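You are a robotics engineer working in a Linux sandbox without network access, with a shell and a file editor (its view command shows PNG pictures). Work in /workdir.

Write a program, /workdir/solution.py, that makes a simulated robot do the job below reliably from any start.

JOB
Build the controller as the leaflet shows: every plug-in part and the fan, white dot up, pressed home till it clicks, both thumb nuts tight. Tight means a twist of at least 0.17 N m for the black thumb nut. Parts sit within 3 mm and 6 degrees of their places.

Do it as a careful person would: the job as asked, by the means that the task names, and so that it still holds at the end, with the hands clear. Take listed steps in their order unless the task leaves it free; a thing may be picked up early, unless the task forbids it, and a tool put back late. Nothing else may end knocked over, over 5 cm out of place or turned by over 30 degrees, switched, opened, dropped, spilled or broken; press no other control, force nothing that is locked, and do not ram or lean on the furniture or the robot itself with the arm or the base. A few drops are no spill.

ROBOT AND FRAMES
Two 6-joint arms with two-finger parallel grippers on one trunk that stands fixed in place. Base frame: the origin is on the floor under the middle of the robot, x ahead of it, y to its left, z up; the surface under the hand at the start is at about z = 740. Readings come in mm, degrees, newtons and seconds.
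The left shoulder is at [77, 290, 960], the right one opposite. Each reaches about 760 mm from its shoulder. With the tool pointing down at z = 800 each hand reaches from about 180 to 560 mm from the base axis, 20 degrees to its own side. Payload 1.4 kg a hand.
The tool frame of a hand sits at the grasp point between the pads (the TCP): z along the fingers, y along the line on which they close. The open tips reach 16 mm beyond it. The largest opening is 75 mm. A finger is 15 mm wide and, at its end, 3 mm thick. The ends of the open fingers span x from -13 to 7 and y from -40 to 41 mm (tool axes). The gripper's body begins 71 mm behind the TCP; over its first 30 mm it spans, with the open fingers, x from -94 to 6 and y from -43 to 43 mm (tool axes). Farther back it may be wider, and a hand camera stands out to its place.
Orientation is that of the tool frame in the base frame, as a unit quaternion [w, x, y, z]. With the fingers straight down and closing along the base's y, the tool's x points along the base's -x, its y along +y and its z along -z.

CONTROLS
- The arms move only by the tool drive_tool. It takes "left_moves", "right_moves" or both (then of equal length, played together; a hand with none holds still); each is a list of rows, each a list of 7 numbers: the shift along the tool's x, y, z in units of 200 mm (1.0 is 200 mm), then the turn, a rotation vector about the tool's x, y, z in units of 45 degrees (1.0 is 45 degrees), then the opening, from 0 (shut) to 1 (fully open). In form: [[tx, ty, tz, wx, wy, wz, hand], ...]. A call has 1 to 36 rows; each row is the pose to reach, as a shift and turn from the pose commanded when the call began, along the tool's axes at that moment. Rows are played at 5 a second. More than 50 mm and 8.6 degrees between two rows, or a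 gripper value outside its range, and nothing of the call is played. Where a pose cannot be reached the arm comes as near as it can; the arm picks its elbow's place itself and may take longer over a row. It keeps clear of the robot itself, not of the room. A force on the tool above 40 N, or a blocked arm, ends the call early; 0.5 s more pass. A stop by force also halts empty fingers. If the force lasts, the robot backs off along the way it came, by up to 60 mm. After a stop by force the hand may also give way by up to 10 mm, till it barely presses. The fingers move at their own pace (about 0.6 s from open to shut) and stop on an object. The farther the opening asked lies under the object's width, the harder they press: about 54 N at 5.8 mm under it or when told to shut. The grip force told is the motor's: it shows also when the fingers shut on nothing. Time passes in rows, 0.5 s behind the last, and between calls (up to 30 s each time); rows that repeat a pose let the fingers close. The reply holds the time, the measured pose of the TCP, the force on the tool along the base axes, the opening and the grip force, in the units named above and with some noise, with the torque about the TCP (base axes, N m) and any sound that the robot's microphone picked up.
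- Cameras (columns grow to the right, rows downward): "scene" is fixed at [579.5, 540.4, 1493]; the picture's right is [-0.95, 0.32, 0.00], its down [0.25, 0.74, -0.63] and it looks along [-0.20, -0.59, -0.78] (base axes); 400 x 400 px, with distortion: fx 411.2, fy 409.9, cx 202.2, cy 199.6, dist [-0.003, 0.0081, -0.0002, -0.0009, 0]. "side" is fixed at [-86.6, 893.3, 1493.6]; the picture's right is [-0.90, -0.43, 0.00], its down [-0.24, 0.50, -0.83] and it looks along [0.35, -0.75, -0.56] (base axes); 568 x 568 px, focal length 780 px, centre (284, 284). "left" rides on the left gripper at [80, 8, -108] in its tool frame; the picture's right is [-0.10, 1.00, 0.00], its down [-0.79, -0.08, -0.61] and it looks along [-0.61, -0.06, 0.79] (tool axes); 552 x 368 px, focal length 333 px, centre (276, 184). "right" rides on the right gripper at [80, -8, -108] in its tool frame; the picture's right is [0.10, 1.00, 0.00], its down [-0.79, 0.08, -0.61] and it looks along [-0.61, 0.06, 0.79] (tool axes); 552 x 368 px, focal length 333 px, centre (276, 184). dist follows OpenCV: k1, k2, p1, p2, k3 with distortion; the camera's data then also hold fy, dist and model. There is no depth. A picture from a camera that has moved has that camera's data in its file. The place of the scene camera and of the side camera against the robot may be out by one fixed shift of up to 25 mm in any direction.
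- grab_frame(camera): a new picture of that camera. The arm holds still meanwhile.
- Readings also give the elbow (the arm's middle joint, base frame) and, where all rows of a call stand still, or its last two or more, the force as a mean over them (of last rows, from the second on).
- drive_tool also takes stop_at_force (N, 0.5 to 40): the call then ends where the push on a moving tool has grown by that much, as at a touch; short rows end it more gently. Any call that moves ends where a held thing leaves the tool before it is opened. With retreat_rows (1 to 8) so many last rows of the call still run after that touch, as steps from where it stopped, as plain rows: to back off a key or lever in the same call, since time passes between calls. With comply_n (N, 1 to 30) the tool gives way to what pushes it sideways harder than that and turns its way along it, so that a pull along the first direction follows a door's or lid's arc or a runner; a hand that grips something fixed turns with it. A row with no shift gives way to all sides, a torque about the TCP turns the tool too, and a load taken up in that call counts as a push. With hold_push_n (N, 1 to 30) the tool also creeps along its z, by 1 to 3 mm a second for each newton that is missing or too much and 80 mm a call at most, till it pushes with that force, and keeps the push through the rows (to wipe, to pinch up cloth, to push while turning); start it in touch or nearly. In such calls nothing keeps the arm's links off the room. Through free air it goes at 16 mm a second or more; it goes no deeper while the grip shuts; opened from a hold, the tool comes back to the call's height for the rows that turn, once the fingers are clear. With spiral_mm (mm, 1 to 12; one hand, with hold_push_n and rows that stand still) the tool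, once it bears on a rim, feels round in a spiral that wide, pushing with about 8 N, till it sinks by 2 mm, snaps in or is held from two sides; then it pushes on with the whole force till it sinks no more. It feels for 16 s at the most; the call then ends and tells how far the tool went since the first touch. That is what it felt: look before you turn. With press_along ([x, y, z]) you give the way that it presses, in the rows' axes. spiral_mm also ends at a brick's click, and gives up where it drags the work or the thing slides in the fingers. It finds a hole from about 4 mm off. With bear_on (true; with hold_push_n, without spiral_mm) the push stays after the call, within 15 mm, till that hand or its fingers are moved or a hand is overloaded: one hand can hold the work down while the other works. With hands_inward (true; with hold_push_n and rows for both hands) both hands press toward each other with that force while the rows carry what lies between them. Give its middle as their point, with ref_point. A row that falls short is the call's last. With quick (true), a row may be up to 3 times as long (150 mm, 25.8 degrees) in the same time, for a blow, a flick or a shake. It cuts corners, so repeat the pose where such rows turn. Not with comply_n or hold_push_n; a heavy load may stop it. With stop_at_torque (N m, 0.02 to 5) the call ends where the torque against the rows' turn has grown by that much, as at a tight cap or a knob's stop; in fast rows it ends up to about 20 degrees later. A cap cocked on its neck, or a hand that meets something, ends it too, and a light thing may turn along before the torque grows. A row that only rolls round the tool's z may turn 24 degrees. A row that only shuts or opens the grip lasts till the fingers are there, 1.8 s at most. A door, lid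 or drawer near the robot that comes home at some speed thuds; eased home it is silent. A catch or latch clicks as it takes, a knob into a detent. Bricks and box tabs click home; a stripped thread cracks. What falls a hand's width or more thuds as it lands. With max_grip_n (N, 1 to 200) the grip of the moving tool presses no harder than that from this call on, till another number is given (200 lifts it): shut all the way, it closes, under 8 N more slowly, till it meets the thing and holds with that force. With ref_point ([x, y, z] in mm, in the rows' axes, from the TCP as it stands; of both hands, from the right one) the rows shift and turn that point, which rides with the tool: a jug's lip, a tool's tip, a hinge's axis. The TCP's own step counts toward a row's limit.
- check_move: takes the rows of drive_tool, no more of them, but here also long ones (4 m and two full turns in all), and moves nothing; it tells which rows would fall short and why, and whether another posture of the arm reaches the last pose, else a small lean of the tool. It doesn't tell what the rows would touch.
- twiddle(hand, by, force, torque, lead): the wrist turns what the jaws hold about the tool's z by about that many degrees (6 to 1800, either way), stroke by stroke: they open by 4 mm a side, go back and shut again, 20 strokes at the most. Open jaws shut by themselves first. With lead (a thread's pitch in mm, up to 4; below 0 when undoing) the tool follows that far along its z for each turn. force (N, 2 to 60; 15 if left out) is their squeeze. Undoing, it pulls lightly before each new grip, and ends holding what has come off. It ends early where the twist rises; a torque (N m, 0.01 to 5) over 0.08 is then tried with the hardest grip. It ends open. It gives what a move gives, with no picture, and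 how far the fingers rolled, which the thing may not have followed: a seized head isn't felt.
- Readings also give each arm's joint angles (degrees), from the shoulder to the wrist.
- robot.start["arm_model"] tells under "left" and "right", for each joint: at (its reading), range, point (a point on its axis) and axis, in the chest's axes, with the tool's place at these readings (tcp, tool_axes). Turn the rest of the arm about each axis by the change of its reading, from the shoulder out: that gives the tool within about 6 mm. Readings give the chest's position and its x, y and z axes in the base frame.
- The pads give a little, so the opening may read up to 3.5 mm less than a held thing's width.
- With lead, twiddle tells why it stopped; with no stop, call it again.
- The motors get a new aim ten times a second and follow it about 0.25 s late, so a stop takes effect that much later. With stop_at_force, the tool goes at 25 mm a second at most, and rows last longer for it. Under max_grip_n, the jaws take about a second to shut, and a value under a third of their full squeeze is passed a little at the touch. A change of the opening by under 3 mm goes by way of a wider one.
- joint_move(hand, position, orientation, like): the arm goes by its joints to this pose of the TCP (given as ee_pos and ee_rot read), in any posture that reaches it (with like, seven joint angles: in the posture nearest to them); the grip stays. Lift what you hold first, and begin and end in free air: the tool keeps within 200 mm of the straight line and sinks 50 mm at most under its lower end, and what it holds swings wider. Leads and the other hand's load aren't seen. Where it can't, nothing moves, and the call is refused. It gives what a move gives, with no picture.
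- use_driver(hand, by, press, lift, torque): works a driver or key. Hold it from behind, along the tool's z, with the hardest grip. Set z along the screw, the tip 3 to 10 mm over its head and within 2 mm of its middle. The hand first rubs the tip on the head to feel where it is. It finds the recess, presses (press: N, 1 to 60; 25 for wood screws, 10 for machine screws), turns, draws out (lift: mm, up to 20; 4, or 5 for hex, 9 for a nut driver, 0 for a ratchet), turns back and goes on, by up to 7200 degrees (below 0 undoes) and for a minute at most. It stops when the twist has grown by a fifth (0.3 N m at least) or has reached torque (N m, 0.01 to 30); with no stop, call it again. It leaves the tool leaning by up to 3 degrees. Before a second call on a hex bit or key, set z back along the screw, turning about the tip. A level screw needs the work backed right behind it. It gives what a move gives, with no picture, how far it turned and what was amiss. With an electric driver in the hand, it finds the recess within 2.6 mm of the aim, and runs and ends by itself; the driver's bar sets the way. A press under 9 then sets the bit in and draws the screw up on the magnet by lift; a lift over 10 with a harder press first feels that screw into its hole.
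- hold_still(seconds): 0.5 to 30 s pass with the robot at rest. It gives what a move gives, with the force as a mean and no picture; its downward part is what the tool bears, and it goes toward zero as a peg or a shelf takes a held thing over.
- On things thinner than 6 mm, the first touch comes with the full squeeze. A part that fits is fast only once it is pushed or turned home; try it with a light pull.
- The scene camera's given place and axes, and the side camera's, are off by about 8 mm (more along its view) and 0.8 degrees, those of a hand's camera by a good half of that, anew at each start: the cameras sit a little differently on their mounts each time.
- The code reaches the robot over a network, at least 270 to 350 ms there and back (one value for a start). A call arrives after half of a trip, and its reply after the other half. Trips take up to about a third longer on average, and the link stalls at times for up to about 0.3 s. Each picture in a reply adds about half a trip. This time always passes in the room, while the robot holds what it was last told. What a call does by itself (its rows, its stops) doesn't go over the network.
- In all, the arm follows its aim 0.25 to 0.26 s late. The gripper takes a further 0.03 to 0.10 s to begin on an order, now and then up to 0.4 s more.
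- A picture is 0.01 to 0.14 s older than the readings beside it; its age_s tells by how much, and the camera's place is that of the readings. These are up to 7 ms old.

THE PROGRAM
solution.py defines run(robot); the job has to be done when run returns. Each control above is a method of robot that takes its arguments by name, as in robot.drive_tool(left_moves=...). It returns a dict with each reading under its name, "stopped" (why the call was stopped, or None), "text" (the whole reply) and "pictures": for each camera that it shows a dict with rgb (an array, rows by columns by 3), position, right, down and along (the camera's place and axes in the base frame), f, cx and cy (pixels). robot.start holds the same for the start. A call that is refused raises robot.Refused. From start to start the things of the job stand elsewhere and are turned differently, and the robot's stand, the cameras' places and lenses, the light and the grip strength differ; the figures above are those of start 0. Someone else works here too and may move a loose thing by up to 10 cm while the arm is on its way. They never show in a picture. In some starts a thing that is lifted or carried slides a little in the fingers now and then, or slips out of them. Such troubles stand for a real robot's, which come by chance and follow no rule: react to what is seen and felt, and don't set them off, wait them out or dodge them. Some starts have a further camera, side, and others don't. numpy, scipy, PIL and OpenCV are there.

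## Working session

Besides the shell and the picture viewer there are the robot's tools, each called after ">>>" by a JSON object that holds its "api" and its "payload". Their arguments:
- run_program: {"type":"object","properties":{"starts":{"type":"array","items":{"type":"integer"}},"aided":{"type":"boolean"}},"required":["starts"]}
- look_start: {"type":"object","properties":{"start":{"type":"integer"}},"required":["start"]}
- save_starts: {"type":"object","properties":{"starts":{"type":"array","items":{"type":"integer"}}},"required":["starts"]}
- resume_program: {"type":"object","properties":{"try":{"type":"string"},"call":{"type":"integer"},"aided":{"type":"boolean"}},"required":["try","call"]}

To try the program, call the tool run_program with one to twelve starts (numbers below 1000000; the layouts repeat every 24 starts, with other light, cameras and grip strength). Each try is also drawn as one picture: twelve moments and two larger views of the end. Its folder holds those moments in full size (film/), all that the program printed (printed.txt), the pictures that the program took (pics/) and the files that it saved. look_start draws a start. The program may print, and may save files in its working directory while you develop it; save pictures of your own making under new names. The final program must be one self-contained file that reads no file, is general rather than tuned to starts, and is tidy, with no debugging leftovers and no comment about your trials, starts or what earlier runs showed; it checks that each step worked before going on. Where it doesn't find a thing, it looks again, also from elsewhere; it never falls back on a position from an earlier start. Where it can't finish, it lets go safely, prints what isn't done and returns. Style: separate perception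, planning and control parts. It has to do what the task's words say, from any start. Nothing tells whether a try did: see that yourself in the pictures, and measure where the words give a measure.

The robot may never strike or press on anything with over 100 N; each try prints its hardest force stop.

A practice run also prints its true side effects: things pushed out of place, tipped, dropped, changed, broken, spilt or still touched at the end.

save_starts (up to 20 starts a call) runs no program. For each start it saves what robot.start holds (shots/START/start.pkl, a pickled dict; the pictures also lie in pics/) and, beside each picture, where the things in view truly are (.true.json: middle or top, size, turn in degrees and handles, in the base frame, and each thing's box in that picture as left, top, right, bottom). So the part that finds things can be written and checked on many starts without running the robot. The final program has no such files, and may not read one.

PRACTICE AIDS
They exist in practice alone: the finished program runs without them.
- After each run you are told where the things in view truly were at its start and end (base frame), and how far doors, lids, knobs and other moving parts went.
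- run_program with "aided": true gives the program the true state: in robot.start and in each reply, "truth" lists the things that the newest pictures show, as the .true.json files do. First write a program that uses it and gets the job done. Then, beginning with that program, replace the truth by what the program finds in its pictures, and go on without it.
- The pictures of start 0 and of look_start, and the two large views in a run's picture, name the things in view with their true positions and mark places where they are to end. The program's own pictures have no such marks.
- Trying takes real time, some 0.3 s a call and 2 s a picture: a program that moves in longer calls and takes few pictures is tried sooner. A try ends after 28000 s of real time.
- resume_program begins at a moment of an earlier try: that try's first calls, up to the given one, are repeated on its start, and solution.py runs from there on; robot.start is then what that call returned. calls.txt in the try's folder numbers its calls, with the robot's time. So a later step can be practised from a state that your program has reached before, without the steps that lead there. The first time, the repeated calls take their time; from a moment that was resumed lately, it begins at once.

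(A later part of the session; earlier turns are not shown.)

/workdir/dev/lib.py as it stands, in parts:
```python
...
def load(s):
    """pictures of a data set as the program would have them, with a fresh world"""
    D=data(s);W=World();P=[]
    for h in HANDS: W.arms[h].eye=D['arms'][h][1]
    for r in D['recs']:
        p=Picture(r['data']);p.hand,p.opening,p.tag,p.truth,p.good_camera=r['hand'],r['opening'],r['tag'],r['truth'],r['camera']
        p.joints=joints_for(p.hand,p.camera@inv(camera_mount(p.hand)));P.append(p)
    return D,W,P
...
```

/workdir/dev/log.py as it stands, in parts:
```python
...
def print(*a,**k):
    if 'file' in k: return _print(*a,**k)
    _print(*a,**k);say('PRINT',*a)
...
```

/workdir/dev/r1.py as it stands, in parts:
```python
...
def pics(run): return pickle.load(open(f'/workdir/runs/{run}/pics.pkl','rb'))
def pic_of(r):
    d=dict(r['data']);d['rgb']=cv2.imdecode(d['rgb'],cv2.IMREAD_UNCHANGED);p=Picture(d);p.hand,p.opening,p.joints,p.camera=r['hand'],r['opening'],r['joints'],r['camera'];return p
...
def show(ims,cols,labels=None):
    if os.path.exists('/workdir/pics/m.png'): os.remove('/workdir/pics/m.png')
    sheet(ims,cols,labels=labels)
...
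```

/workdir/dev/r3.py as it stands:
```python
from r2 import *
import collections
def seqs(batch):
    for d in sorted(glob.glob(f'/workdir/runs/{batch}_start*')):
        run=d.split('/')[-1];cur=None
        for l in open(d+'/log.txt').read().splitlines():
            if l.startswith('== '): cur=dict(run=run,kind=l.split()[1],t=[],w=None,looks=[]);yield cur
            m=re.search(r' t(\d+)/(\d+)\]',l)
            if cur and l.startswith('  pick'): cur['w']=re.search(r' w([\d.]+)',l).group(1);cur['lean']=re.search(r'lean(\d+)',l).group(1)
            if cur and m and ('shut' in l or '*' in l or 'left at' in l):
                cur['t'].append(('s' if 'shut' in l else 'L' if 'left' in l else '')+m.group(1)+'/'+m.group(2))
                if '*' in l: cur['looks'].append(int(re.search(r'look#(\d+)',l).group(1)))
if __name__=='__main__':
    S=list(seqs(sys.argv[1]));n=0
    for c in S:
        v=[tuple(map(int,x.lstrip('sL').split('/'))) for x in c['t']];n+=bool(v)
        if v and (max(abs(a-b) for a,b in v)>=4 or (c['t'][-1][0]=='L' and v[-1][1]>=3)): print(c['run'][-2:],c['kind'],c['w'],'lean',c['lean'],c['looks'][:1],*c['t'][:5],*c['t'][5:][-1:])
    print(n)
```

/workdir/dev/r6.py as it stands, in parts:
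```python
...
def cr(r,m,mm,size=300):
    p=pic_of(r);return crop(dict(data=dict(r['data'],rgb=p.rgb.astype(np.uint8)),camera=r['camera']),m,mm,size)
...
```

```bash
cd /workdir/dev; cat src/40_edges*; cat log.py aid.py skip.py build.py
```

```text
# ======================================================================================================================
# Perception: fitting shapes to the edges in pictures
# ======================================================================================================================

HUES = {GREEN: (-0.65, 1, -0.35), YELLOW: (0.6, 0.4, -1), ORANGE: (1, -0.3, -0.7), RED: (1, -0.6, -0.4),
        PURPLE: (0.45, -1, 0.55), BLUE: (-0.6, -0.4, 1)}
LIGHTNESS = {BLACK: 0, HOLE: 0, GREY: 1, OTHER: 2, WHITE: 3}


def contrast_table():
    """For the stuffs inside and outside of an edge: the colour direction in which the inside exceeds the outside.

    A row of zeros stands for an edge of unknown sign."""
    table = np.zeros((MIRROR + 1, MIRROR + 1, 3))
    for inside, outside in itertools.permutations(range(MIRROR), 2):
        if inside in HUES or outside in HUES:
            table[inside, outside] = unit(np.subtract(HUES.get(inside, (0, 0, 0)), HUES.get(outside, (0, 0, 0))))
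        elif inside in LIGHTNESS and outside in LIGHTNESS:
            table[inside, outside] = np.sign(LIGHTNESS[inside] - LIGHTNESS[outside]) / 3
    return table


CONTRAST = contrast_table()


def sample(image, pixels):
    pixels = np.asarray(pixels, np.float32)
    grid = pixels.reshape(len(pixels), -1, 2)
    found = cv2.remap(image, grid[..., 0], grid[..., 1], cv2.INTER_LINEAR, borderMode=cv2.BORDER_REPLICATE)
    return found.reshape(pixels.shape[:-1] + image.shape[2:])


class Picture:
    """One picture of a hand's camera. `free` is 1 where it shows the room and not the hand."""

    def __init__(self, data):
        self.rgb = np.asarray(data['rgb'], np.float32)
        self.smooth = cv2.GaussianBlur(self.rgb, (0, 0), 0.6)
        self.f = float(data['f'])
        self.centre = np.array([data['cx'], data['cy']]) - 0.5
        self.height, self.width = self.rgb.shape[:2]
        self.free = np.ones((self.height, self.width), np.float32)
        u, _, v = np.linalg.svd(np.array([data['right'], data['down'], data['along']], float).T)
        self.camera = pose(u @ v, data['position'])
        self.likenesses = {}

    def fill(self, mask, corners, value):
        """Paints a convex solid whose corners are given in the camera's frame."""
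        if corners[:, 2].max() > 20:
            hull = cv2.convexHull(np.round(np.clip(self.project(corners), -4000, 4000) * 8).astype(np.int32))
            cv2.fillConvexPoly(mask, hull, value, shift=3)

    def silhouette(self, shape, X, grow=0):
        mask = np.zeros((self.height, self.width), np.uint8)
        for solid in shape.solids:
            self.fill(mask, apply(X, solid.corners), 1)
        return cv2.dilate(mask, np.ones((2 * grow + 1,) * 2, np.uint8)) > 0

    def cover(self, shape, X, grow=2):
        self.free[self.silhouette(shape, X, grow)] = 0

    def project(self, points):
        points = np.asarray(points)
        return points[..., :2] / np.maximum(points[..., 2:], 1.0) * self.f + self.centre

    def rays(self, pixels):
        pixels = np.asarray(pixels, float)
        return np.concatenate([(pixels - self.centre) / self.f, np.ones(pixels.shape[:-1] + (1,))], -1)

    def shows(self, pixels, border=2):
        pixels = np.asarray(pixels)
        inside = (pixels > border).all(-1) & (pixels < [self.width - 1 - border, self.height - 1 - border]).all(-1)
        return inside & (sample(self.free, pixels) > 0.99) if len(pixels) else inside


class Outline:
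    """Points on those edges of a shape that a picture should show if the shape is at X in the camera's frame.

    `others` are (shape, pose in the camera's frame) of things that may hide it or lie behind it."""

    def __init__(self, picture, shape, X, others=(), spacing=3.0, creases=False, margin=1.6):
        self.picture = picture
        eye = inv(X)[:3, 3]
        facing = shape.planes[:, :3] @ eye > shape.planes[:, 3]
        a, b, f, g = shape.edges.T
        crease = facing[f] & facing[g] & ((shape.planes[f, :3] * shape.planes[g, :3]).sum(1) < 0.3) & creases
        corners = apply(X, shape.corners)
        pixels = picture.project(corners)
        chosen = np.flatnonzero(((facing[f] != facing[g]) | crease) & (corners[a, 2] > 30) & (corners[b, 2] > 30))
        lengths = np.minimum(np.linalg.norm(pixels[a[chosen]] - pixels[b[chosen]], axis=1), 900)
        counts = np.diff(np.round(np.r_[0, np.cumsum(lengths)] / spacing)).astype(int)
        edge = np.repeat(chosen, counts)
        share = (np.arange(len(edge)) - np.repeat(np.cumsum(counts) - counts, counts) + 0.5) / np.repeat(counts, counts)
        points = shape.corners[a[edge]] + share[:, None] * (shape.corners[b[edge]] - shape.corners[a[edge]])
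        at = picture.project(apply(X, points))
        seen = picture.shows(at)
        edge, share, points, at = edge[seen], share[seen], points[seen], at[seen]
        normal = unit(pixels[b[edge]] - pixels[a[edge]])[:, ::-1] * [1, -1]
        depth = apply(X, points)[:, 2]
        owner = shape.edge_owner[edge]

        def hit(offset):
            rays = picture.rays(at + offset * normal)
            solid, reach = shape.cast(eye, rays @ X[:3, :3])
            stuff = shape.stuff[solid]
            for other, Y in others:
                solid_2, reach_2 = other.cast(inv(Y)[:3, 3], rays @ Y[:3, :3])
                nearer = reach_2 < reach
                solid, stuff = np.where(nearer, -2, solid), np.where(nearer, other.stuff[solid_2], stuff)
                reach = np.minimum(reach, reach_2)
            return solid, stuff, reach

        (solid_m, stuff_m, reach_m), (solid_p, stuff_p, reach_p) = hit(-0.1), hit(0.1)
        own_m = (solid_m == owner) & (np.abs(reach_m - depth) < 1.5)
        own_p = (solid_p == owner) & (np.abs(reach_p - depth) < 1.5)
        good = np.where(crease[edge], own_m & own_p, (own_m | own_p) & (stuff_m != stuff_p))
        good &= (hit(-margin)[1] == stuff_m) & (hit(margin)[1] == stuff_p)
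        good &= (stuff_m != MIRROR) & (stuff_p != MIRROR)
        flip = own_p & ~own_m
        self.edge, self.share, self.points = edge[good], share[good], points[good]
        self.along = unit(shape.corners[b[edge]] - shape.corners[a[edge]])[good] * np.where(flip, -1, 1)[good, None]
        self.inside, self.outside = np.where(flip, stuff_p, stuff_m)[good], np.where(flip, stuff_m, stuff_p)[good]

    def locate(self, X):
        """The points in the camera's frame, their pixels, and the outward normals in the picture."""
        points = apply(X, self.points)
        at = self.picture.project(points)
        ahead = self.picture.project(points + self.along @ X[:3, :3].T)
        return points, at, unit(ahead - at)[:, ::-1] * [1, -1]

    def response(self, drop):
        """How well each point's fall of colour across its edge (points along the first axis) suits the stuffs there."""
        direction = CONTRAST[self.inside, self.outside][:, None]
        return np.where(direction.any(2), (drop * direction).sum(2), np.linalg.norm(drop, axis=2) / np.sqrt(3))

    def slide(self, X, prior):
        """The pose, within the prior, that shifts the outline as a whole best onto edges."""
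        _, at, normal = self.locate(X)
        middle = self.points.mean(0)
        ray = apply(X, middle)
        J = np.c_[np.eye(2), -ray[:2] / ray[2]] * (self.picture.f / ray[2]) @ X[:3, :3] @ np.c_[np.eye(3), -skew(middle) * RAD]
        doubt = J @ prior @ J.T + np.eye(2) * 0.1
        steps = np.arange(-32, 33) * 1.5
        shifts = np.stack(np.meshgrid(steps, steps), -1).reshape(-1, 2)
        distance = (shifts @ np.linalg.inv(doubt) * shifts).sum(1)
        shifts, distance = shifts[distance < 12], distance[distance < 12]
        pixels, across = at[:, None] + shifts, 1.5 * normal[:, None]
        drop = sample(self.picture.smooth, pixels - across) - sample(self.picture.smooth, pixels + across)
        score = (np.clip(self.response(drop), -5, 25) * self.picture.shows(pixels)).mean(0) * (1 - 0.02 * distance)
        return X @ untwist(prior @ J.T @ np.linalg.solve(doubt, shifts[score.argmax()]))

    def search(self, X, reach):
        """Looks for each point's edge within `reach` pixels; keeps where it was found and how far it is to be trusted."""
        _, at, normal = self.locate(X)
        if not len(at):
            self.found, self.normal, self.trust = at, normal, np.zeros(0)
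            return
        steps = np.arange(-reach - 1.5, reach + 1.51, 0.5)
        line = at[:, None] + steps[None, :, None] * normal[:, None]
        side = (normal[:, ::-1] * [1, -1])[:, None] * 0.8
        profile = (sample(self.picture.smooth, line - side) + sample(self.picture.smooth, line + side)) / 2
        response = self.response(profile[:, :-4] - profile[:, 4:])
        middle, offsets = response[:, 1:-1], steps[3:-3]
        peaks = (middle >= response[:, :-2]) & (middle > response[:, 2:]) & self.picture.shows(line[:, 3:-3])
        strength = np.where(peaks, np.maximum(middle, 0), 0)
        k = (np.sqrt(strength) * np.exp(-0.5 * (offsets / reach) ** 2)).argmax(1)
        rows = np.arange(len(k))
        before, peak, after = response[rows, k], response[rows, k + 1], response[rows, k + 2]
        fine = np.clip(0.25 * (before - after) / np.minimum(before - 2 * peak + after, -1e-6), -0.5, 0.5)
        self.found, self.normal = at + (offsets[k] + fine)[:, None] * normal, normal
        self.trust = np.clip((strength[rows, k] - 3) / 12, 0, 1)

    def misfit(self, X):
        """Each point's distance from its edge in pixels, and its change with a twist of the shape in its own frame."""
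        points = apply(X, self.points)
        error = ((self.picture.project(points) - self.found) * self.normal).sum(1)
        pull = np.c_[self.normal, -(self.normal * points[:, :2]).sum(1) / points[:, 2]] * (self.picture.f / points[:, 2:])
        pull = pull @ X[:3, :3]
        return error, np.c_[pull, np.cross(self.points, pull) * RAD]

    def equations(self, X, scale):
        """Robust normal equations for that twist. They allow that blur moves all edges a little inward or outward."""
        error, J = self.misfit(X)
        J = np.c_[J, np.ones(len(J)), -error]
        weight = self.trust / (1 + (error / scale) ** 2) ** 2 / max(scale, 1.0) ** 2
        N = (J * weight[:, None]).T @ J
        N = N - np.outer(N[6], N[6]) / (N[6, 6] + 1 / 0.3 ** 2)
        return N[:6, :6], N[:6, 7]

    def support(self, X, tolerance=0.8):
        """The share of the points that lie on an edge."""
        if not len(self.points):
            return 0.0
        return float(np.mean(np.minimum(3 * self.trust, 1) * np.exp(-0.5 * (self.misfit(X)[0] / tolerance) ** 2)))


class Fit:
    """Refines the pose X of a shape in the camera's frame. `prior` is the covariance of X's twist in its own frame.

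    It sets out from the `guess`, or else from where the outline as a whole fits best. It keeps the pose, its `twist` from X,
    the `information` that the picture gives about it, and the outline's `support`."""

    def __init__(self, picture, shape, X, prior, others=(), guess=None):
        start, stiffness, X = X, np.linalg.inv(prior), X if guess is None else guess
        spacing = 3.5 if shape.radius > 60 else 2.0
        self.information, self.support = np.zeros((6, 6)), 0.0
        outline = Outline(picture, shape, X, others, 2 * spacing)
        if len(outline.points) > 5:
            X = outline.slide(X, prior) if guess is None else X
            turning = np.sqrt(np.trace(prior[3:, 3:])) * RAD * shape.radius * picture.f / max(X[2, 3], 80)
            for reach in [r for r in (12, 8, 5) if r < 2 + 1.5 * turning] + [3, 2, 2]:
                outline = Outline(picture, shape, X, others, spacing)
                outline.search(X, reach)
                for scale in (reach, reach / 2, reach / 3):
                    self.information, pull = outline.equations(X, scale)
                    X = X @ untwist(np.linalg.solve(self.information + stiffness, pull - stiffness @ twist(inv(start) @ X)))
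            self.support = outline.support(X)
        self.pose, self.twist, self.outline = X, twist(inv(start) @ X), outline
        self.surprise = self.twist @ stiffness @ self.twist
        self.seen = len(outline.points) * spacing

    def good(self, support=0.5):
        return self.seen > 30 and self.support > support and self.surprise < 40


def locate_camera(picture, hand, opening):
    """The camera's pose in the tool frame, from the outline of the open fingers in its own picture."""
    fingers, nominal = Shape(finger_solids(opening, sections=FINGER[:3])), inv(camera_mount(hand))
    picture.free[int(0.64 * picture.height):] = 0
    outline = Outline(picture, fingers, nominal, spacing=4, margin=0.5)
    points, _, normal = outline.locate(nominal)
    shifts = np.array(list(itertools.product(np.arange(-13, 13.1), np.arange(-10.5, 10.6, 0.7), np.arange(-13, 13.1))))
    pixels = picture.project(points + (shifts @ nominal[:3, :3].T)[:, None])
    grey = np.log(cv2.GaussianBlur(picture.rgb.mean(2), (0, 0), 1) + 20)
    rise = np.clip(sample(grey, pixels + 2 * normal) - sample(grey, pixels - 2 * normal), -0.1, 0.35)
    best = shifts[(rise * np.where(outline.points[:, 2] > 5, 2, 1)).sum(1).argmax()]
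    fit = Fit(picture, fingers, nominal @ shift(*best), spread(3, 3, 3, 0.2, 0.2, 0.2), guess=nominal @ shift(*best))
    return inv(fit.pose), fit.support


import sys, os, traceback
LOG=open('log.txt','w');STATE=dict(calls=0,truth=None,job=None,pics=[],cpu=time.process_time())
def say(*a): print(*a,file=LOG,flush=True)
def short(r,h):
    t=' '.join(l for l in r['text'].splitlines() if not any(l.startswith(k) for k in('left_','right_','chest','clock','truth')))
    t=re.sub(r"(left|right) joints allow a turn about the tool's z of: \[[^]]*\]|stopped in row.*|the (left|right) tool went since the first touch:",'',t)
    t=re.sub(r'stops so far: \d+, the hardest at','max',t)
    return f"F{np.round(r[h+'_wrist_force']).astype(int)} Tz{r[h+'_ft_torque'][2]} w{r[h+'_grip_width']} {re.sub(r'stopped in row|; the commanded.*','',r['stopped'] or '')} {' '.join(t.split())[:150]}"
def true_of(name,near):
    c=[x for x in STATE['truth'] or [] if kind_of(x)==name]
    return min(c,key=lambda x:np.linalg.norm(np.array(x['centre'])-near)) if c else None
def vs_truth(th,P=None):
    W=STATE['job'].world;P=th.pose if P is None else P;m=apply(P,th.shape.middle);x=true_of(th.kind.name,m)
    if not x: return ''
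    return f" [err {(m-x['centre']).round(1)} y{0 if th.kind.round else wrap(yaw_of(P)-x['yaw'],360/len(th.kind.symmetries)):.0f} t{angle_between(P[:3,2],UP):.0f}/{x['tilt']:.0f}]"
def hook(cls,name,before=None,after=None):
    f=getattr(cls,name)
    def g(self,*a,**k):
        if before: before(self,*a,**k)
        r=f(self,*a,**k)
        if after: after(self,r,*a,**k)
        return r
    setattr(cls,name,g)
def _call(s,r,name,**k):
    STATE['calls']+=1
    h='left' if 'left_moves' in k else 'right'
    if (r['stopped'] and 'spiral_mm' not in k) or 'out of reach' in r['text'] or 'thud' in r['text']: say(f'   ! c{STATE["calls"]}',short(r,h))
hook(Link,'call',after=_call)
def _picture(self,data=None):
    r=self.link.robot.grab_frame(camera=self.name);STATE['calls']+=1;STATE['truth']=r.get('truth');STATE['data']=r['pictures'][self.name]
    return _old_picture(self,STATE['data'])
_old_picture=Hand.picture;Hand.picture=_picture
def _observe(s,fits,p):
    if hasattr(p,'logged'): return
    p.logged=1;load=s.load_of(p.hand)
    d=STATE['data'];STATE['pics'].append(dict(call=STATE['calls'],hand=p.hand,opening=p.opening,camera=p.camera,truth=STATE['truth'],joints=p.joints,eye=s.arms[p.hand].eye,
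        data={k:(np.asarray(v) if k!='rgb' else cv2.imencode('.png',np.asarray(v))[1]) for k,v in d.items() if k in('rgb','f','cx','cy','right','down','along','position')},
        things=[(t.kind.name,t.pose if not t.hand else p.camera@inv(s.arms[p.hand].eye)@t.grip,t.hand,t.built_in) for t in s.things]))
    say(f'   look#{len(STATE["pics"])-1} c{STATE["calls"]} {p.hand[0]}',' '.join(f'{"*" if t.hand else ""}{t.kind.name[:3]}{f.support*100:.0f}'+(f'/{f.surprise:.0f}' if f.surprise>9 else '') for t,f in fits.items()),
        vs_truth(load,p.camera@inv(s.arms[p.hand].eye)@load.grip) if load else '')
hook(World,'observe',after=_observe)
hook(Finder,'identify',after=lambda s,r,pics,kind,pt,lean: lean and say(f'   identify {kind.name} {pt.round()} -> {r.middle.round()} merit {r.merit:.2f} tilt {angle_between(r.pose[:3,2],UP):.0f}'))
hook(Finder,'enter',after=lambda s,r,th,si,p=None: say(f'  enter {th.kind.name} {th.middle.round()} m{si.merit:.2f}',vs_truth(th)))
hook(Scout,'search',before=lambda s,th: say('  SEARCH',th.kind.name),after=lambda s,r,th: say('  search ->',r))
hook(Arms,'calibrate',after=lambda s,r,h: say('eye',h.name,twist(inv(camera_mount(h.name))@h.arm.eye)))
hook(Arms,'go',after=lambda s,r,h,T,o=None: h.miss(T)>10 and say(f'   go miss {h.miss(T):.0f}',T[:3,3].round(),h.joints.round()))
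def _pick(s,tr):
    T=tr.thing.pose@tr.take@tr.grasp;say(f'  pick c{STATE["calls"]} {tr.hand} final={tr.final} w{tr.width} at{T[:3,3].round()} lean{angle_between(T[:3,2],-UP):.0f} q{s.world.arms[tr.hand].joints_for(T).round()} grasp{tr.grasp[:3,3].round(1)}'+('' if tr.final else f' to{tr.target[:3,3].round()} tilt{angle_between(tr.target[:3,2],UP):.0f}'))
hook(Fitter,'pick',before=_pick)
hook(World,'take',after=lambda s,r,th,h,found,planned: say(f'   shut w{STATE["job"].arms.hands[h].width} off',twist(found@inv(planned))[:3].round(1),vs_truth(th)))
def _push(s,r,force,*a,**k):
    J=STATE['job'];th=J.world.load_of(s.name);st=J.open_steps[0]
    if th:
        P=inv(st.goal(J.world))@s.pose@th.grip;say(f'    push{force} c{STATE["calls"]}',P[:3,3].round(1),'' if th.kind.round else f'y{wrap(yaw_of(P),90):.1f}',short(r,s.name))
hook(Hand,'push',after=_push)
def _play(s,r,aims,**k):
    J=STATE['job'];th=J.world.load_of(s.name)
    if th and th.kind.name=='nut' and ('stop_at_torque' in k or (len(aims)==3 and aims[0] is aims[1])):
        P=inv(J.open_steps[0].goal(J.world))@s.pose@th.grip;say(f'    turn{len(aims)}',P[:3,3].round(1),short(s.link.reply,s.name))
hook(Hand,'play',after=_play)
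def _mounted(s,r,step,turn):
    say('   left at',twist(inv(step.goal(s.world)@r)@s.thing.pose).round(1),s.thing.confirmed,vs_truth(s.thing))
hook(Fitter,'mount',after=_mounted)
def _freeze(J):
    W=J.world;ix=lambda t:None if t is None else W.things.index(t)
    return dict(cov=W.cov,arms={h:(a.errors,a.eye) for h,a in W.arms.items()},last=W.last_joints,fix=[([(s.corners,s.stuff) for s in sh.solids],T) for sh,T in W.fixtures],
      rests=[(n,T) for n,(sh,T) in zip(('board','bridge'),W.rests)],left=len(J.open_steps),busy=J.arms.busy,hands={h:(x.opening,x.aim) for h,x in J.arms.hands.items()},
      things=[(t.kind.name,t.pose,t.rows,ix(t.parent),t.seat,t.built_in,t.misses,t.failures) for t in W.things])
def thaw(W,C):
    W.cov,W.last_joints=C['cov'].copy(),dict(C['last'])
    for h,(e,y) in C['arms'].items(): W.arms[h].errors,W.arms[h].eye=e.copy(),y
    W.fixtures=[(Shape([Solid(c[:len(c)//2],c[len(c)//2:],st) for c,st in so]),T) for so,T in C['fix']];W.rests=[(KINDS[n].shape,T) for n,T in C['rests']]
    W.things=[Thing(KINDS[x[0]],x[1]) for x in C['things']]
    for t,x in zip(W.things,C['things']): t.rows,t.parent,t.seat,t.built_in,t.misses,t.failures=x[2],None if x[3] is None else W.things[x[3]],x[4],x[5],x[6],list(x[7])
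def _attempt(s,step):
    say(f'== {step.kind.name} c{STATE["calls"]} t{s.arms.link.reply["clock"]:.0f} cpu{time.process_time()-STATE["cpu"]:.0f}')
    pickle.dump(_freeze(s),open(f'state{STATE["calls"]}.pkl','wb'))
hook(Job,'attempt',before=_attempt)
def _init(s,r,robot): STATE['job']=s;STATE['truth']=robot.start.get('truth')
hook(Job,'__init__',after=_init)
if 'RESUME' in globals():
    def _prepare(s):
        C=pickle.load(open(f'/workdir/runs/{RESUME[0]}/state{RESUME[1]}.pkl','rb'));thaw(s.world,C);STATE['calls']=RESUME[1]
        s.open_steps=LEAFLET[-C['left']:];s.arms.busy=C['busy'];s.arms.link.call('hold_still',seconds=.5)
        for h,(o,a) in C['hands'].items(): s.arms.hands[h].opening,s.arms.hands[h].aim=o,a
    Job.prepare=_prepare
_run=run;_print=print
def print(*a,**k):
    if 'file' in k: return _print(*a,**k)
    _print(*a,**k);say('PRINT',*a)
def run(robot):
    try: _run(robot)
    except Exception: say(traceback.format_exc());_print(traceback.format_exc()[-600:])
    finally:
        say(f'END c{STATE["calls"]} t{STATE["job"].arms.link.reply["clock"]:.0f} cpu{time.process_time()-STATE["cpu"]:.0f}');pickle.dump(STATE['pics'],open('pics.pkl','wb'))
import pickle, time
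np.set_printoptions(precision=2, suppress=True, linewidth=170)
NAMES={'fan bridge':'bridge','main board':'board','controller base':'base','thumb nut':'nut','black fan':'fan','terminal':'terminal','processor':'processor','driver':'driver','fuse':'fuse','spacer':'spacer','relay':'relay'}
def kind_of(x): return next((v for n,v in NAMES.items() if n in x['name']),None)
def truth_world(W,T):
    for x in T:
        k=KINDS[kind_of(x)];P=flat(0,0,0,x['yaw']);P[:3,3]=np.array(x['centre'])-P[:3,:3]@k.shape.middle
        P[2,3]={'board':758.6,'base':755.8,'bridge':760}.get(k.name,740 if x['foot_top_z'][0]<744 else 749)
        W.put(Thing(k,P),P,spread(1,1,.2,.2,.2,.7))
    if W.one('board'):
        b=W.one('board').pose;P=flat(b[0,3]-40,b[1,3]+237,749,-90);W.put(Thing(KINDS['holders'],P),P,spread(2,2,.01,.01,.01,1))
def brief(r,h):
    t=[l for l in r['text'].splitlines() if not any(l.startswith(k) for k in('left_','right_','chest','clock','truth'))]
    return f"t{r['clock']:.0f} pos{np.array(r[h+'_ee_pos'])} F{np.array(r[h+'_wrist_force'])} T{np.array(r[h+'_ft_torque'])} w{r[h+'_grip_width']} g{r[h+'_finger_force']} {r['stopped']} | "+' '.join(t)[:400]
_install=Job.install
def _inst(s,step):
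    try: _install(s,step)
    except Defeat as e:
        print('SKIP',step.kind.name,e)
        if step.parent!='board': raise
Job.install=_inst
Job.ATTEMPTS=8
import sys,glob
s=''.join(open(f).read() for f in sorted(glob.glob('/workdir/dev/src/*.py')))
for t in sys.argv[1:]: s+='\n\n'+open('/workdir/dev/'+t).read()
open('/workdir/solution.py','w').write(s.rstrip()+'\n')
compile(s,'solution','exec');print(len(s.splitlines()),'lines')
```

```bash
cd /workdir/runs; ls | tail -30; cat 022_start53/log.txt | cut -c1-200 | grep -v "^   look" | sed -n 1,400p | awk 'NR<30 || NR>95' | head -150
```

```text
017_start0
018_start0
019_start26
019_start30
019_start32
019_start33
019_start34
019_start36
019_start42
019_start43
019_start45
019_start46
020_start0
020_start26
021_start0
022_start48
022_start49
022_start50
022_start51
022_start52
022_start53
022_start54
022_start55
022_start56
022_start57
022_start58
022_start59
023_start48
023_start52
023_start55
eye left [ 0.46 -3.13 -0.44 -0.16 -0.06 -0.16]
eye right [-2.8  -7.87 -8.4  -0.02 -0.09 -0.18]
  enter fan [ 443. -232.  759.] m1.99  [err [-2.  -7.5 -0.2] y-1 t0/0]
  enter nut [ 443. -290.  756.] m1.93  [err [-3.3 -7.2  0. ] y0 t0/0]
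  enter nut [ 428. -385.  756.] m1.92  [err [-4.9 -6.9  0. ] y0 t0/0]
  enter processor [392. 204. 758.] m1.66  [err [ 5.7 -5.3 -0.2] y-0 t0/0]
  enter driver [408.  99. 759.] m1.66  [err [ 3.9 -6.2 -0.3] y-2 t0/0]
  enter driver [316. -17. 750.] m1.59  [err [ 1.4 -4.9 -0.4] y-1 t0/0]
  enter driver [326. 279. 750.] m1.49  [err [ 6.3 -4.4 -0.4] y-1 t0/0]
  enter fuse [426. 160. 759.] m1.69  [err [ 5.3 -6.2 -0.2] y0 t0/0]
  enter relay [272.  81. 751.] m1.47  [err [ 3.6 -4.1  0. ] y-2 t0/0]
  enter terminal [307. -79. 751.] m1.86  [err [ 0.2 -4.5 -0.2] y-0 t0/0]
  enter terminal [368.  73. 760.] m1.81  [err [ 2.9 -5.6 -0.2] y-6 t0/0]
  enter spacer [353. 106. 771.] m2.13  [err [ 3. -5.  0.] y0 t0/0]
  enter spacer [300. 127. 762.] m1.85  [err [ 2.5 -5.   0. ] y0 t0/0]
== board c26 t38 cpu23
  pick c28 right final=True w26.0 at[ 555. -125.  783.] lean20 q[21. 59. 61. 40. 97. 22.] grasp[10.   4.5 24.2]
   shut w25.7 off [-0.1 -0.3 -0.7]  [err [ -0.3 -10.1  -0.1] y-1 t0/0]
    push4 c49 [-0.4  0.1 48.9] y-0.2 F[-2  0  2] Tz-0.06 w25.7  
    push4 c50 [-1.9  0.4 47.3] y-0.1 F[-1 -2  1] Tz0.1 w25.7  
    push4 c51 [-2.2 -0.2 47. ] y-0.1 F[-1 -2  1] Tz0.03 w25.7  
    push4 c52 [-1.9  0.3 46.1] y0.1 F[-1 -2  4] Tz0.03 w25.7  
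    push4 c53 [-1.9  0.2 45.3] y-0.0 F[-2 -2  3] Tz0.08 w25.7  
    push4 c54 [ 0.4  0.8 26.8] y-0.2 F[0 1 0] Tz0.02 w25.7  
    push4 c55 [0.4 0.9 3.2] y0.3 F[0 3 2] Tz-0.06 w25.7  
    push4 c56 [0.7 0.9 2.1] y0.2 F[0 4 4] Tz0.02 w25.7  
    push5 c57 [0.6 0.8 1.8] y0.2 F[0 3 4] Tz0.01 w25.7  
   left at [ 0.4  0.1 -0.   0.1 -0.1  0.4] True  [err [ 0.2 -7.3 -0.2] y-1 t0/0]
== processor c61 t139 cpu27
   identify spacer [354. 105. 771.] -> [356. 105. 771.] merit 1.43 tilt 0
  enter spacer [354. 105. 771.] m1.43  [err [ 4.  -5.6  0.1] y0 t0/0]
  pick c354 right final=True w14.0 at[353. 103. 794.] lean15 q[55. 55. 66. 43. 88. -3.] grasp[-2.3  0.  45.2]
   shut w12.9 off [ 2.5 -0.1 -0.1]  [err [ 4.  -5.7 -0.1] y0 t0/0]
    push4 c372 [-1.7 -0.2 61. ]  F[1 0 6] Tz0.0 w12.9  
    push4 c378 [ 0.1 -0.4 47. ]  F[-2 -1  1] Tz0.02 w12.9  
    push4 c379 [ 0.1 -0.5 46.9]  F[2 0 6] Tz0.03 w12.9  
    push4 c380 [-0.1 -0.5 47.1]  F[-2  0  2] Tz-0.02 w12.9  
    push4 c381 [-0.4 -0.6 47. ]  F[-1  0  2] Tz0.0 w12.9  
    push4 c382 [ 0.2 -0.5 46.6]  F[1 2 8] Tz0.01 w12.9  
    push4 c383 [ 0.8 -0.2 46.6]  F[-2 -1  2] Tz-0.02 w12.9  
    push4 c390 [-0.3  0.2 46.9]  F[1 0 7] Tz-0.03 w12.9  
    push4 c391 [ 0.2  0.5 46.9]  F[0 0 7] Tz-0.03 w12.9  
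    push4 c392 [-0.1  0.6 47. ]  F[-1  0  2] Tz-0.02 w12.9  
    push4 c393 [ 0.   0.2 35.8]  F[1 1 0] Tz-0.01 w12.9  
    push4 c394 [0.4 0.  5.2]  F[-2  0  0] Tz0.02 w12.9  
    push4 c395 [-0.1 -0.3  1. ]  F[-2 -1  4] Tz0.02 w12.9  
    push5 c396 [ 0.1 -0.2  0.9]  F[-2  0  5] Tz0.01 w12.9  
   left at [-0.4  0.8  0.1  0.1 -0.1 -0. ] True  [err [-2.2 -8.5 -0.1] y0 t0/0]
== spacer c400 t775 cpu79
   identify spacer [302. 127. 762.] -> [301. 128. 762.] merit 1.65 tilt 0
  enter spacer [301. 128. 762.] m1.65  [err [ 3.5 -4.   0. ] y0 t0/0]
  pick c404 right final=True w14.0 at[300. 125. 785.] lean20 q[62. 49. 80. 30. 90.  3.] grasp[-3.   0.  44.9]
   shut w12.4 off [-0.1  0.8 -0.5]  [err [ 3.  -4.2 -0. ] y0 t0/0]
    push4 c421 [-0.9  0.2 22.3]  F[1 1 0] Tz0.0 w12.4  
    push4 c422 [-1.   0.3  0.1]  F[-1 -1  2] Tz-0.05 w12.4  
    push5 c423 [-1.3  0.4 -0.4]  F[0 0 8] Tz0.0 w12.4  
   left at [-0.  0.  0. -0. -0.  0.] False  [err [ 1.9 -8.2  0.1] y0 t0/0]
== bridge c429 t827 cpu84
  pick c431 right final=True w50.0 at[ 373. -317.  770.] lean5 q[  4.  27. 123.  29.  86. -84.] grasp[-1.   0.   9.9]
   shut w49.0 off [ 0.9 -0.  -0.2]  [err [-4.4 -7.1  0.7] y-1 t0/0]
    push4 c451 [ 0.5  0.6 15.3] y0.5 F[0 1 4] Tz0.01 w49.0  
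    push4 c452 [ 0.3  1.  11.2] y0.1 F[-2  1  2] Tz0.04 w49.0  
    push4 c453 [-0.1 -0.   9. ] y-0.4 F[0 0 2] Tz0.01 w49.0  
    push4 c454 [-1.4 -0.5  2.5] y-0.0 F[-1 -1  3] Tz0.04 w49.0  
    push5 c455 [-1.3 -0.5  2.5] y-0.0 F[0 0 7] Tz0.02 w49.0  
   left at [ 0.4 -0.4  1.9  0.2 -0.9 -0.2] True  [err [ 0.3 -7.7  0.2] y-1 t1/1]
== nut c459 t883 cpu87
   identify nut [ 443. -291.  755.] -> [ 442. -292.  756.] merit 1.79 tilt 0
  enter nut [ 442. -292.  756.] m1.79  [err [-4.1 -9.3  0.2] y0 t0/0]
  pick c463 right final=True w23.7 at[ 442. -292.  772.] lean0 q[  8.  43.  95.  41.  90. -47.] grasp[ 0.   0.  22.8]
   shut w23.5 off [ 0.2 -0.  -1.5]  [err [-3.9 -8.8  0.2] y0 t0/0]
    push4 c485 [ 0.2 -0.6  8.3]  F[-2  1  2] Tz0.01 w23.5  
    turn29 [-1.  -0.3  7.9] F[4 2 2] Tz0.07 w23.1  
    turn29 [-2.2 -0.3  6.8] F[2 1 1] Tz0.02 w22.8  
    turn29 [-1.2 -0.6  6.1] F[-2  1  1] Tz0.01 w22.3  
    turn29 [-0.6 -0.5  6.4] F[-3  1  0] Tz-0.04 w22.3  
    turn29 [-1.  -0.3  5.7] F[2 3 0] Tz0.01 w22.3  
    turn29 [-1.4 -0.4  4.8] F[1 1 0] Tz0.03 w22.3  
    turn29 [-1.7 -0.   4.9] F[ 3  2 -1] Tz0.02 w22.3  
    turn29 [-0.7 -0.   3.4] F[0 3 0] Tz0.02 w22.3  
    turn29 [-0.7 -0.2  2.7] F[4 2 0] Tz0.02 w22.3  
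   ! c528 F[0 0 2] Tz-0.11 w22.3  15 (right hand): the torque grew by the amount asked 
    turn29 [-0.1 -1.7  3. ] F[0 0 2] Tz-0.11 w22.3  15 (right hand): the torque grew by the amount asked 
    turn3 [-0.  -1.4  3. ] F[2 0 1] Tz0.09 w22.3  
    turn3 [-0.1 -1.4  2.8] F[2 2 5] Tz0.14 w22.3  
    turn3 [-0.  -1.5  2.7] F[-1  0  2] Tz0.18 w22.3  
    turn3 [ 0.  -1.4  3. ] F[-1  1  1] Tz0.2 w22.3  
    turn3 [-0.2 -1.3  3.3] F[1 1 1] Tz0.23 w22.3  
    turn3 [-0.2 -1.3  3.1] F[-2  1  0] Tz0.27 w22.3  
    turn3 [-0.1 -1.4  2.9] F[0 1 1] Tz0.36 w22.3  
   left at [ 0.1  0.   0.2  0.1 -0.2  0. ] True  [err [-1.5 -7.  -1.1] y0 t0/0]
== nut c546 t1114 cpu94
   identify nut [ 427. -386.  756.] -> [ 427. -386.  756.] merit 1.79 tilt 0
  enter nut [ 427. -386.  756.] m1.79  [err [-6.2 -7.8  0.2] y0 t0/0]
  pick c550 right final=True w23.7 at[ 426. -385.  772.] lean5 q[-12.  41.  98.  35.  91.   4.] grasp[-1.1  0.  22.9]
   shut w23.1 off [-0.7 -0.5 -0.8]  [err [-6.4 -8.2  0.2] y0 t0/0]
    push4 c570 [ 0.1  0.3 13. ]  F[0 2 7] Tz-0.04 w23.0  
    push4 c578 [ 0.7 -0.8 13.1]  F[1 0 2] Tz0.0 w23.0  
    push4 c585 [-0.9 -0.2  6.2]  F[-2 -2  5] Tz0.06 w22.8  
    turn28 [-1.9 -0.1  5.3] F[2 0 6] Tz0.02 w22.3  
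    turn28 [-1.6  0.5  6.3] F[2 1 6] Tz0.03 w22.4  
    turn28 [-1.   0.9  3.7] F[3 3 3] Tz0.06 w22.4  
    turn28 [-1.5  0.2  3.1] F[0 0 0] Tz0.0 w22.6  
    turn28 [-1.9  0.1  2.8] F[2 1 4] Tz0.01 w23.0  
   ! c611 F[-2 -1 -1] Tz-0.06 w23.5  25 (right hand): the torque grew by the amount asked 
    turn28 [-0.8  1.4  2.5] F[-2 -1 -1] Tz-0.06 w23.5  25 (right hand): the torque grew by the amount asked 
    turn3 [-0.7  1.1  2.5] F[-1 -1  0] Tz0.1 w23.3  
    turn3 [-0.7  1.1  2.3] F[-1 -1  0] Tz0.1 w23.3  
    turn3 [-1.3  0.3  2.6] F[2 1 2] Tz0.09 w23.1  
    turn3 [-1.4  0.2  2.4] F[2 1 3] Tz0.13 w23.1  
    turn3 [-1.4  0.5  2.5] F[1 1 1] Tz0.09 w23.1  
    turn3 [-1.1  0.2  1.9] F[-1 -2  0] Tz0.07 w24.0  
    turn3 [-1.1  0.1  1.8] F[0 0 0] Tz0.14 w24.0  
    turn3 [-1.1 -0.   1.8] F[ 0 -1  0] Tz0.11 w24.0  
    turn3 [-1.1 -0.1  2. ] F[-2 -2  0] Tz0.14 w24.0  
    turn3 [-0.8 -0.   2.2] F[-2 -3  0] Tz0.14 w24.0  
    turn3 [-0.8 -0.2  2. ] F[-1 -2 -1] Tz0.22 w24.0  
    turn3 [-0.5 -0.1  1.9] F[ 0 -2 -1] Tz0.17 w24.0  
    turn3 [-0.2  0.4  2. ] F[ 0 -1  0] Tz0.17 w24.0  
    turn3 [-0.1  0.6  2. ] F[ 0 -1  0] Tz0.21 w24.0  
    turn3 [-0.1  0.3  2.2] F[-1 -3  0] Tz0.22 w24.0  
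    turn3 [-0.1  0.3  2.2] F[ 1 -1  1] Tz0.21 w24.0  
   ! c647 F[1 4 2] Tz-0.23 w23.8  2 (right hand): the torque grew by the amount asked 
    turn21 [-0.6  0.5  2.3] F[1 4 2] Tz-0.23 w23.8  2 (right hand): the torque grew by the amount asked 
    turn3 [-0.2  0.7  2.3] F[0 0 1] Tz0.19 w23.6  
    turn3 [0.6 0.9 1.9] F[-2 -2  0] Tz0.21 w23.5  
    turn3 [1.2 0.6 2.4] F[-1 -2  0] Tz0.13 w23.0  
    turn3 [ 1.5 -0.1  2.1] F[-3 -2 -1] Tz0.11 w22.4  
    turn3 [1.5 0.  2.2] F[ 0 -2  0] Tz0.2 w22.3  
    turn3 [1.4 0.  2.2] F[2 1 2] Tz0.3 w22.3  
    turn3 [ 1.6 -0.1  2. ] F[1 2 2] Tz0.38 w22.3  
   left at [ 0.3 -1.1  1.6 -0.   0.   0. ] True  [err [ 2.3 -7.  -2.4] y0 t0/0]
== fan c665 t1354 cpu102
   identify fan [ 442. -232.  758.] -> [ 444. -232.  759.] merit 1.73 tilt 0
  enter fan [ 444. -232.  759.] m1.73  [err [-1.  -7.7 -0.1] y-1 t0/0]
  pick c669 right final=True w39.6 at[ 443. -231.  775.] lean5 q[ 9. 42. 95. 38. 93. 39.] grasp[-1.5  0.  26. ]
   shut w38.9 off [ 0.7 -0.2 -0.4]  [err [-1.4 -8.1 -0.2] y-1 t0/0]
    push25 c690 [ 0.7  0.  -0.1] y0.0 F[2 0 5] Tz-0.03 w38.9  5 (right hand): it sank and bears again, or is held from two sides [0.0, 0.3, -0.8] heard: snap
   left at [-0.7 -0.2  0.6  0.4  0.2  0.1] True  [err [-0.6 -7.3  0.1] y-1 t1/1]
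PRINT The controller is built.
END c695 t1410 cpu107
```

```bash
cd /workdir/dev; cat r1.py r6.py | head -60; ls ../runs/022_start53 | head -50; cat > /tmp/a.py <<'E'
import pickle,numpy as np
P=pickle.load(open('/workdir/runs/022_start53/pics.pkl','rb'))
last={}
for k,p in enumerate(P):
    for x in p['truth'] or []:
        n=x['name']
        if any(s in n for s in('spacer','main board','bridge','nut')):
            v=(tuple(np.round(x['centre'],0)),round(x['tilt']))
            if last.get(n)!=v: print(k,p['call'],n,np.round(x['centre'],1),x['tilt'],x.get('foot_top_z'))
            last[n]=v
E
timeout 100 python3 /tmp/a.py | tail -50
```

```text
from lib import *
import os
def pics(run): return pickle.load(open(f'/workdir/runs/{run}/pics.pkl','rb'))
def pic_of(r):
    d=dict(r['data']);d['rgb']=cv2.imdecode(d['rgb'],cv2.IMREAD_UNCHANGED);p=Picture(d);p.hand,p.opening,p.joints,p.camera=r['hand'],r['opening'],r['joints'],r['camera'];return p
def rel(run,looks):
    P=pics(run)
    for k in looks:
        r=P[k];th={n:T for n,T,h,b in r['things']};load=[(n,T) for n,T,h,b in r['things'] if h]
        if not load: continue
        n,T=load[0];goals=[th[s.parent]@s.seat for s in LEAFLET if s.kind.name==n];G=min(goals,key=lambda G:np.linalg.norm(G[:2,3]-T[:2,3]))
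        x=min((twist(inv(G@s)@T) for s in KINDS[n].symmetries),key=lambda x:np.linalg.norm(x[3:]))
        tool=r['camera']@inv(r['eye']);print(k,n,x.round(1),'q',r['joints'].round(),'grip',twist(inv(T)@tool)[:3].round(1),'lean %.0f'%angle_between(tool[:3,2],-UP),'board',twist(th['board']).round(1)[[2,3,4]],'base',twist(th['base']).round(1)[[2,3,4]])
def overlay(r,k=None,bb=None,s=2,only=None):
    p=pic_of(r);im=cv2.resize((255*(p.rgb/255)**.75).astype(np.uint8),None,fx=s,fy=s,interpolation=cv2.INTER_CUBIC)
    for n,T,h,b in r['things']:
        if only is not None and not(n in only or h and 'load' in only): continue
        X=inv(r['camera'])@T
        if X[2,3]<40: continue
        o=Outline(p,KINDS[n].shape,X,spacing=3)
        if len(o.points):
            for u in o.locate(X)[1]: cv2.circle(im,tuple(int(v) for v in ((u+.5)*s-.5)*16),12,(255,255,0) if h else (255,0,0),-1,cv2.LINE_AA,4)
    if bb is not None: im=im[int(bb[1]*s):int(bb[3]*s),int(bb[0]*s):int(bb[2]*s)]
    return im
def show(ims,cols,labels=None):
    if os.path.exists('/workdir/pics/m.png'): os.remove('/workdir/pics/m.png')
    sheet(ims,cols,labels=labels)
if __name__=='__main__':
    rel('022_start52',[26,27,28,29,30,45,46,47,48,49,50,55,56,57])
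    P=pics('022_start52');show([overlay(P[k],s=1.4) for k in (46,49,56,57)],2)
from r3 import *
L=open('/workdir/runs/022_start52/log.txt').read().splitlines();i=next(i for i,l in enumerate(L) if l.startswith('== fan'));ks=[int(re.search(r'look#(\d+)',l).group(1)) for l in L[i:i+8] if 'look#' in l][:3]
P=pics('022_start52');T=next(T for n,T,h,b in P[ks[-1]]['things'] if n=='fan');m=apply(T,KINDS['fan'].shape.middle)
def cr(r,m,mm,size=300):
    p=pic_of(r);return crop(dict(data=dict(r['data'],rgb=p.rgb.astype(np.uint8)),camera=r['camera']),m,mm,size)
ims=[cr(P[k],m,45) for k in ks]
Q=pics('022_start53');ims+=[cv2.resize(pic_of(Q[k]).rgb.astype(np.uint8),(450,300)) for k in(96,)]+[cv2.resize(pic_of(Q[k]).rgb.astype(np.uint8),(450,300)) for k in(109,len(Q)-1)]
if __name__=='__main__': show(ims,3)
calls.txt
film
film.png
log.txt
pics
pics.pkl
printed.txt
solution.py
state115.pkl
state146.pkl
state179.pkl
state226.pkl
state258.pkl
state26.pkl
state295.pkl
state322.pkl
state350.pkl
state400.pkl
state429.pkl
state459.pkl
state546.pkl
state61.pkl
state665.pkl
state86.pkl
104 550 black thumb nut [ 414. -165.  822.] 0 [815.0, 829.0]
105 552 white spacer [418.  20. 790.] 0 [768.0, 812.0]
105 552 white spacer [ 414. -165.  789.] 0 [767.0, 811.0]
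105 552 black thumb nut [ 433. -378.  756.] 0 [749.0, 763.0]
105 552 black thumb nut [ 414. -165.  822.] 0 [815.0, 829.0]
106 564 white spacer [418.  20. 790.] 0 [768.0, 812.0]
106 564 white spacer [ 414. -165.  789.] 0 [767.0, 811.0]
106 564 black thumb nut [415.  19. 839.] 1 [832.0, 846.0]
106 564 black thumb nut [ 414. -165.  822.] 0 [815.0, 829.0]
107 568 white spacer [418.  20. 790.] 0 [768.0, 812.0]
107 568 white spacer [ 414. -165.  789.] 0 [767.0, 811.0]
107 568 black thumb nut [418.  18. 839.] 1 [832.0, 847.0]
107 568 black thumb nut [ 414. -165.  822.] 0 [815.0, 829.0]
108 575 white spacer [418.  20. 790.] 0 [768.0, 812.0]
108 575 white spacer [ 414. -165.  789.] 0 [767.0, 811.0]
108 575 black thumb nut [418.  17. 838.] 1 [831.0, 845.0]
108 575 black thumb nut [ 414. -165.  822.] 0 [815.0, 829.0]
109 582 white spacer [418.  20. 790.] 0 [768.0, 812.0]
109 582 white spacer [ 414. -165.  789.] 0 [767.0, 811.0]
109 582 black thumb nut [419.  18. 839.] 1 [832.0, 846.0]
109 582 black thumb nut [ 414. -165.  822.] 0 [815.0, 829.0]
110 665 green main board [410. -73. 777.] 0 [765.0, 788.0]
110 665 white spacer [417.  19. 790.] 0 [768.0, 812.0]
110 665 white spacer [ 413. -164.  789.] 0 [767.0, 811.0]
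110 665 black thumb nut [417.  20. 825.] 0 [818.0, 832.0]
110 665 black thumb nut [ 414. -164.  822.] 0 [815.0, 829.0]
111 667 white spacer [417.  19. 790.] 0 [768.0, 812.0]
111 667 white spacer [ 413. -164.  789.] 0 [767.0, 811.0]
111 667 black thumb nut [417.  20. 825.] 0 [818.0, 832.0]
111 667 black thumb nut [ 414. -164.  822.] 0 [815.0, 829.0]
112 669 white spacer [417.  19. 790.] 0 [768.0, 812.0]
112 669 white spacer [ 413. -164.  789.] 0 [767.0, 811.0]
112 669 black thumb nut [417.  20. 825.] 0 [818.0, 832.0]
112 669 black thumb nut [ 414. -164.  822.] 0 [815.0, 829.0]
113 671 white spacer [417.  19. 790.] 0 [768.0, 812.0]
113 671 white spacer [ 413. -164.  789.] 0 [767.0, 811.0]
113 671 black thumb nut [417.  20. 825.] 0 [818.0, 832.0]
113 671 black thumb nut [ 414. -164.  822.] 0 [815.0, 829.0]
114 683 white spacer [417.  19. 790.] 0 [768.0, 812.0]
114 683 white spacer [ 413. -164.  789.] 0 [767.0, 811.0]
114 683 black thumb nut [417.  19. 825.] 0 [818.0, 832.0]
114 683 black thumb nut [ 414. -164.  822.] 0 [815.0, 829.0]
115 686 white spacer [417.  19. 790.] 0 [768.0, 812.0]
115 686 white spacer [ 413. -164.  789.] 0 [767.0, 811.0]
115 686 black thumb nut [417.  19. 825.] 0 [818.0, 832.0]
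115 686 black thumb nut [ 414. -164.  822.] 0 [815.0, 829.0]
116 694 white spacer [417.  19. 790.] 0 [768.0, 812.0]
116 694 white spacer [ 413. -164.  789.] 0 [767.0, 811.0]
116 694 black thumb nut [417.  20. 825.] 0 [818.0, 832.0]
116 694 black thumb nut [ 414. -164.  822.] 0 [815.0, 829.0]
```

```bash
cd /workdir/dev; cat > /tmp/a.py <<'E'
import sys;sys.path.insert(0,'/workdir/dev')
from r6 import *
Q=pics('022_start53')
for k in (93,94,95,96,97,100,110,116):
    print(k,Q[k]['call'],[(x['name'][:14],x['centre'],x['tilt'],x['foot_top_z']) for x in Q[k]['truth'] if any(s in x['name'] for s in('main board','bridge','base'))])
ims=[cr(P[k],m,45) for k in ks]
ims+=[cv2.resize(pic_of(Q[k]).rgb.astype(np.uint8),(552,368)) for k in(96,105,106,110,len(Q)-1)]
show(ims,3)
E
timeout 100 python3 /tmp/a.py | tail -50; grep -n "main board\|bridge" ../runs/022_start53/printed.txt | head
```

```text
93 433 [('grey controlle', [410.0, -72.0, 788.0], 0, [749.0, 828.0]), ('green main boa', [410.0, -73.0, 776.0], 0, [765.0, 787.0]), ('grey fan bridg', [377.0, -309.0, 761.0], 0, [757.0, 766.0])]
94 444 [('grey controlle', [410.0, -72.0, 788.0], 0, [749.0, 828.0]), ('green main boa', [410.0, -73.0, 776.0], 0, [765.0, 787.0]), ('grey fan bridg', [416.0, -72.0, 836.0], 1, [831.0, 842.0])]
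95 448 [('grey controlle', [410.0, -72.0, 788.0], 0, [749.0, 828.0]), ('green main boa', [410.0, -73.0, 776.0], 0, [765.0, 787.0]), ('grey fan bridg', [416.0, -72.0, 835.0], 1, [830.0, 840.0])]
96 459 [('grey controlle', [410.0, -72.0, 788.0], 0, [749.0, 828.0]), ('green main boa', [410.0, -73.0, 776.0], 0, [765.0, 787.0]), ('grey fan bridg', [416.0, -72.0, 817.0], 1, [811.0, 823.0])]
97 461 [('grey controlle', [410.0, -72.0, 788.0], 0, [749.0, 828.0]), ('green main boa', [410.0, -73.0, 776.0], 0, [765.0, 787.0]), ('grey fan bridg', [416.0, -72.0, 817.0], 1, [811.0, 823.0])]
100 478 [('grey controlle', [410.0, -72.0, 788.0], 0, [749.0, 828.0]), ('green main boa', [410.0, -73.0, 776.0], 0, [765.0, 787.0]), ('grey fan bridg', [416.0, -72.0, 817.0], 1, [811.0, 823.0])]
110 665 [('grey controlle', [409.0, -72.0, 788.0], 0, [749.0, 828.0]), ('green main boa', [410.0, -73.0, 777.0], 0, [765.0, 788.0]), ('grey fan bridg', [416.0, -73.0, 817.0], 1, [811.0, 823.0])]
116 694 [('grey controlle', [409.0, -72.0, 788.0], 0, [749.0, 828.0]), ('green main boa', [410.0, -73.0, 777.0], 0, [765.0, 788.0]), ('grey fan bridg', [416.0, -73.0, 817.0], 1, [811.0, 823.0])]
```

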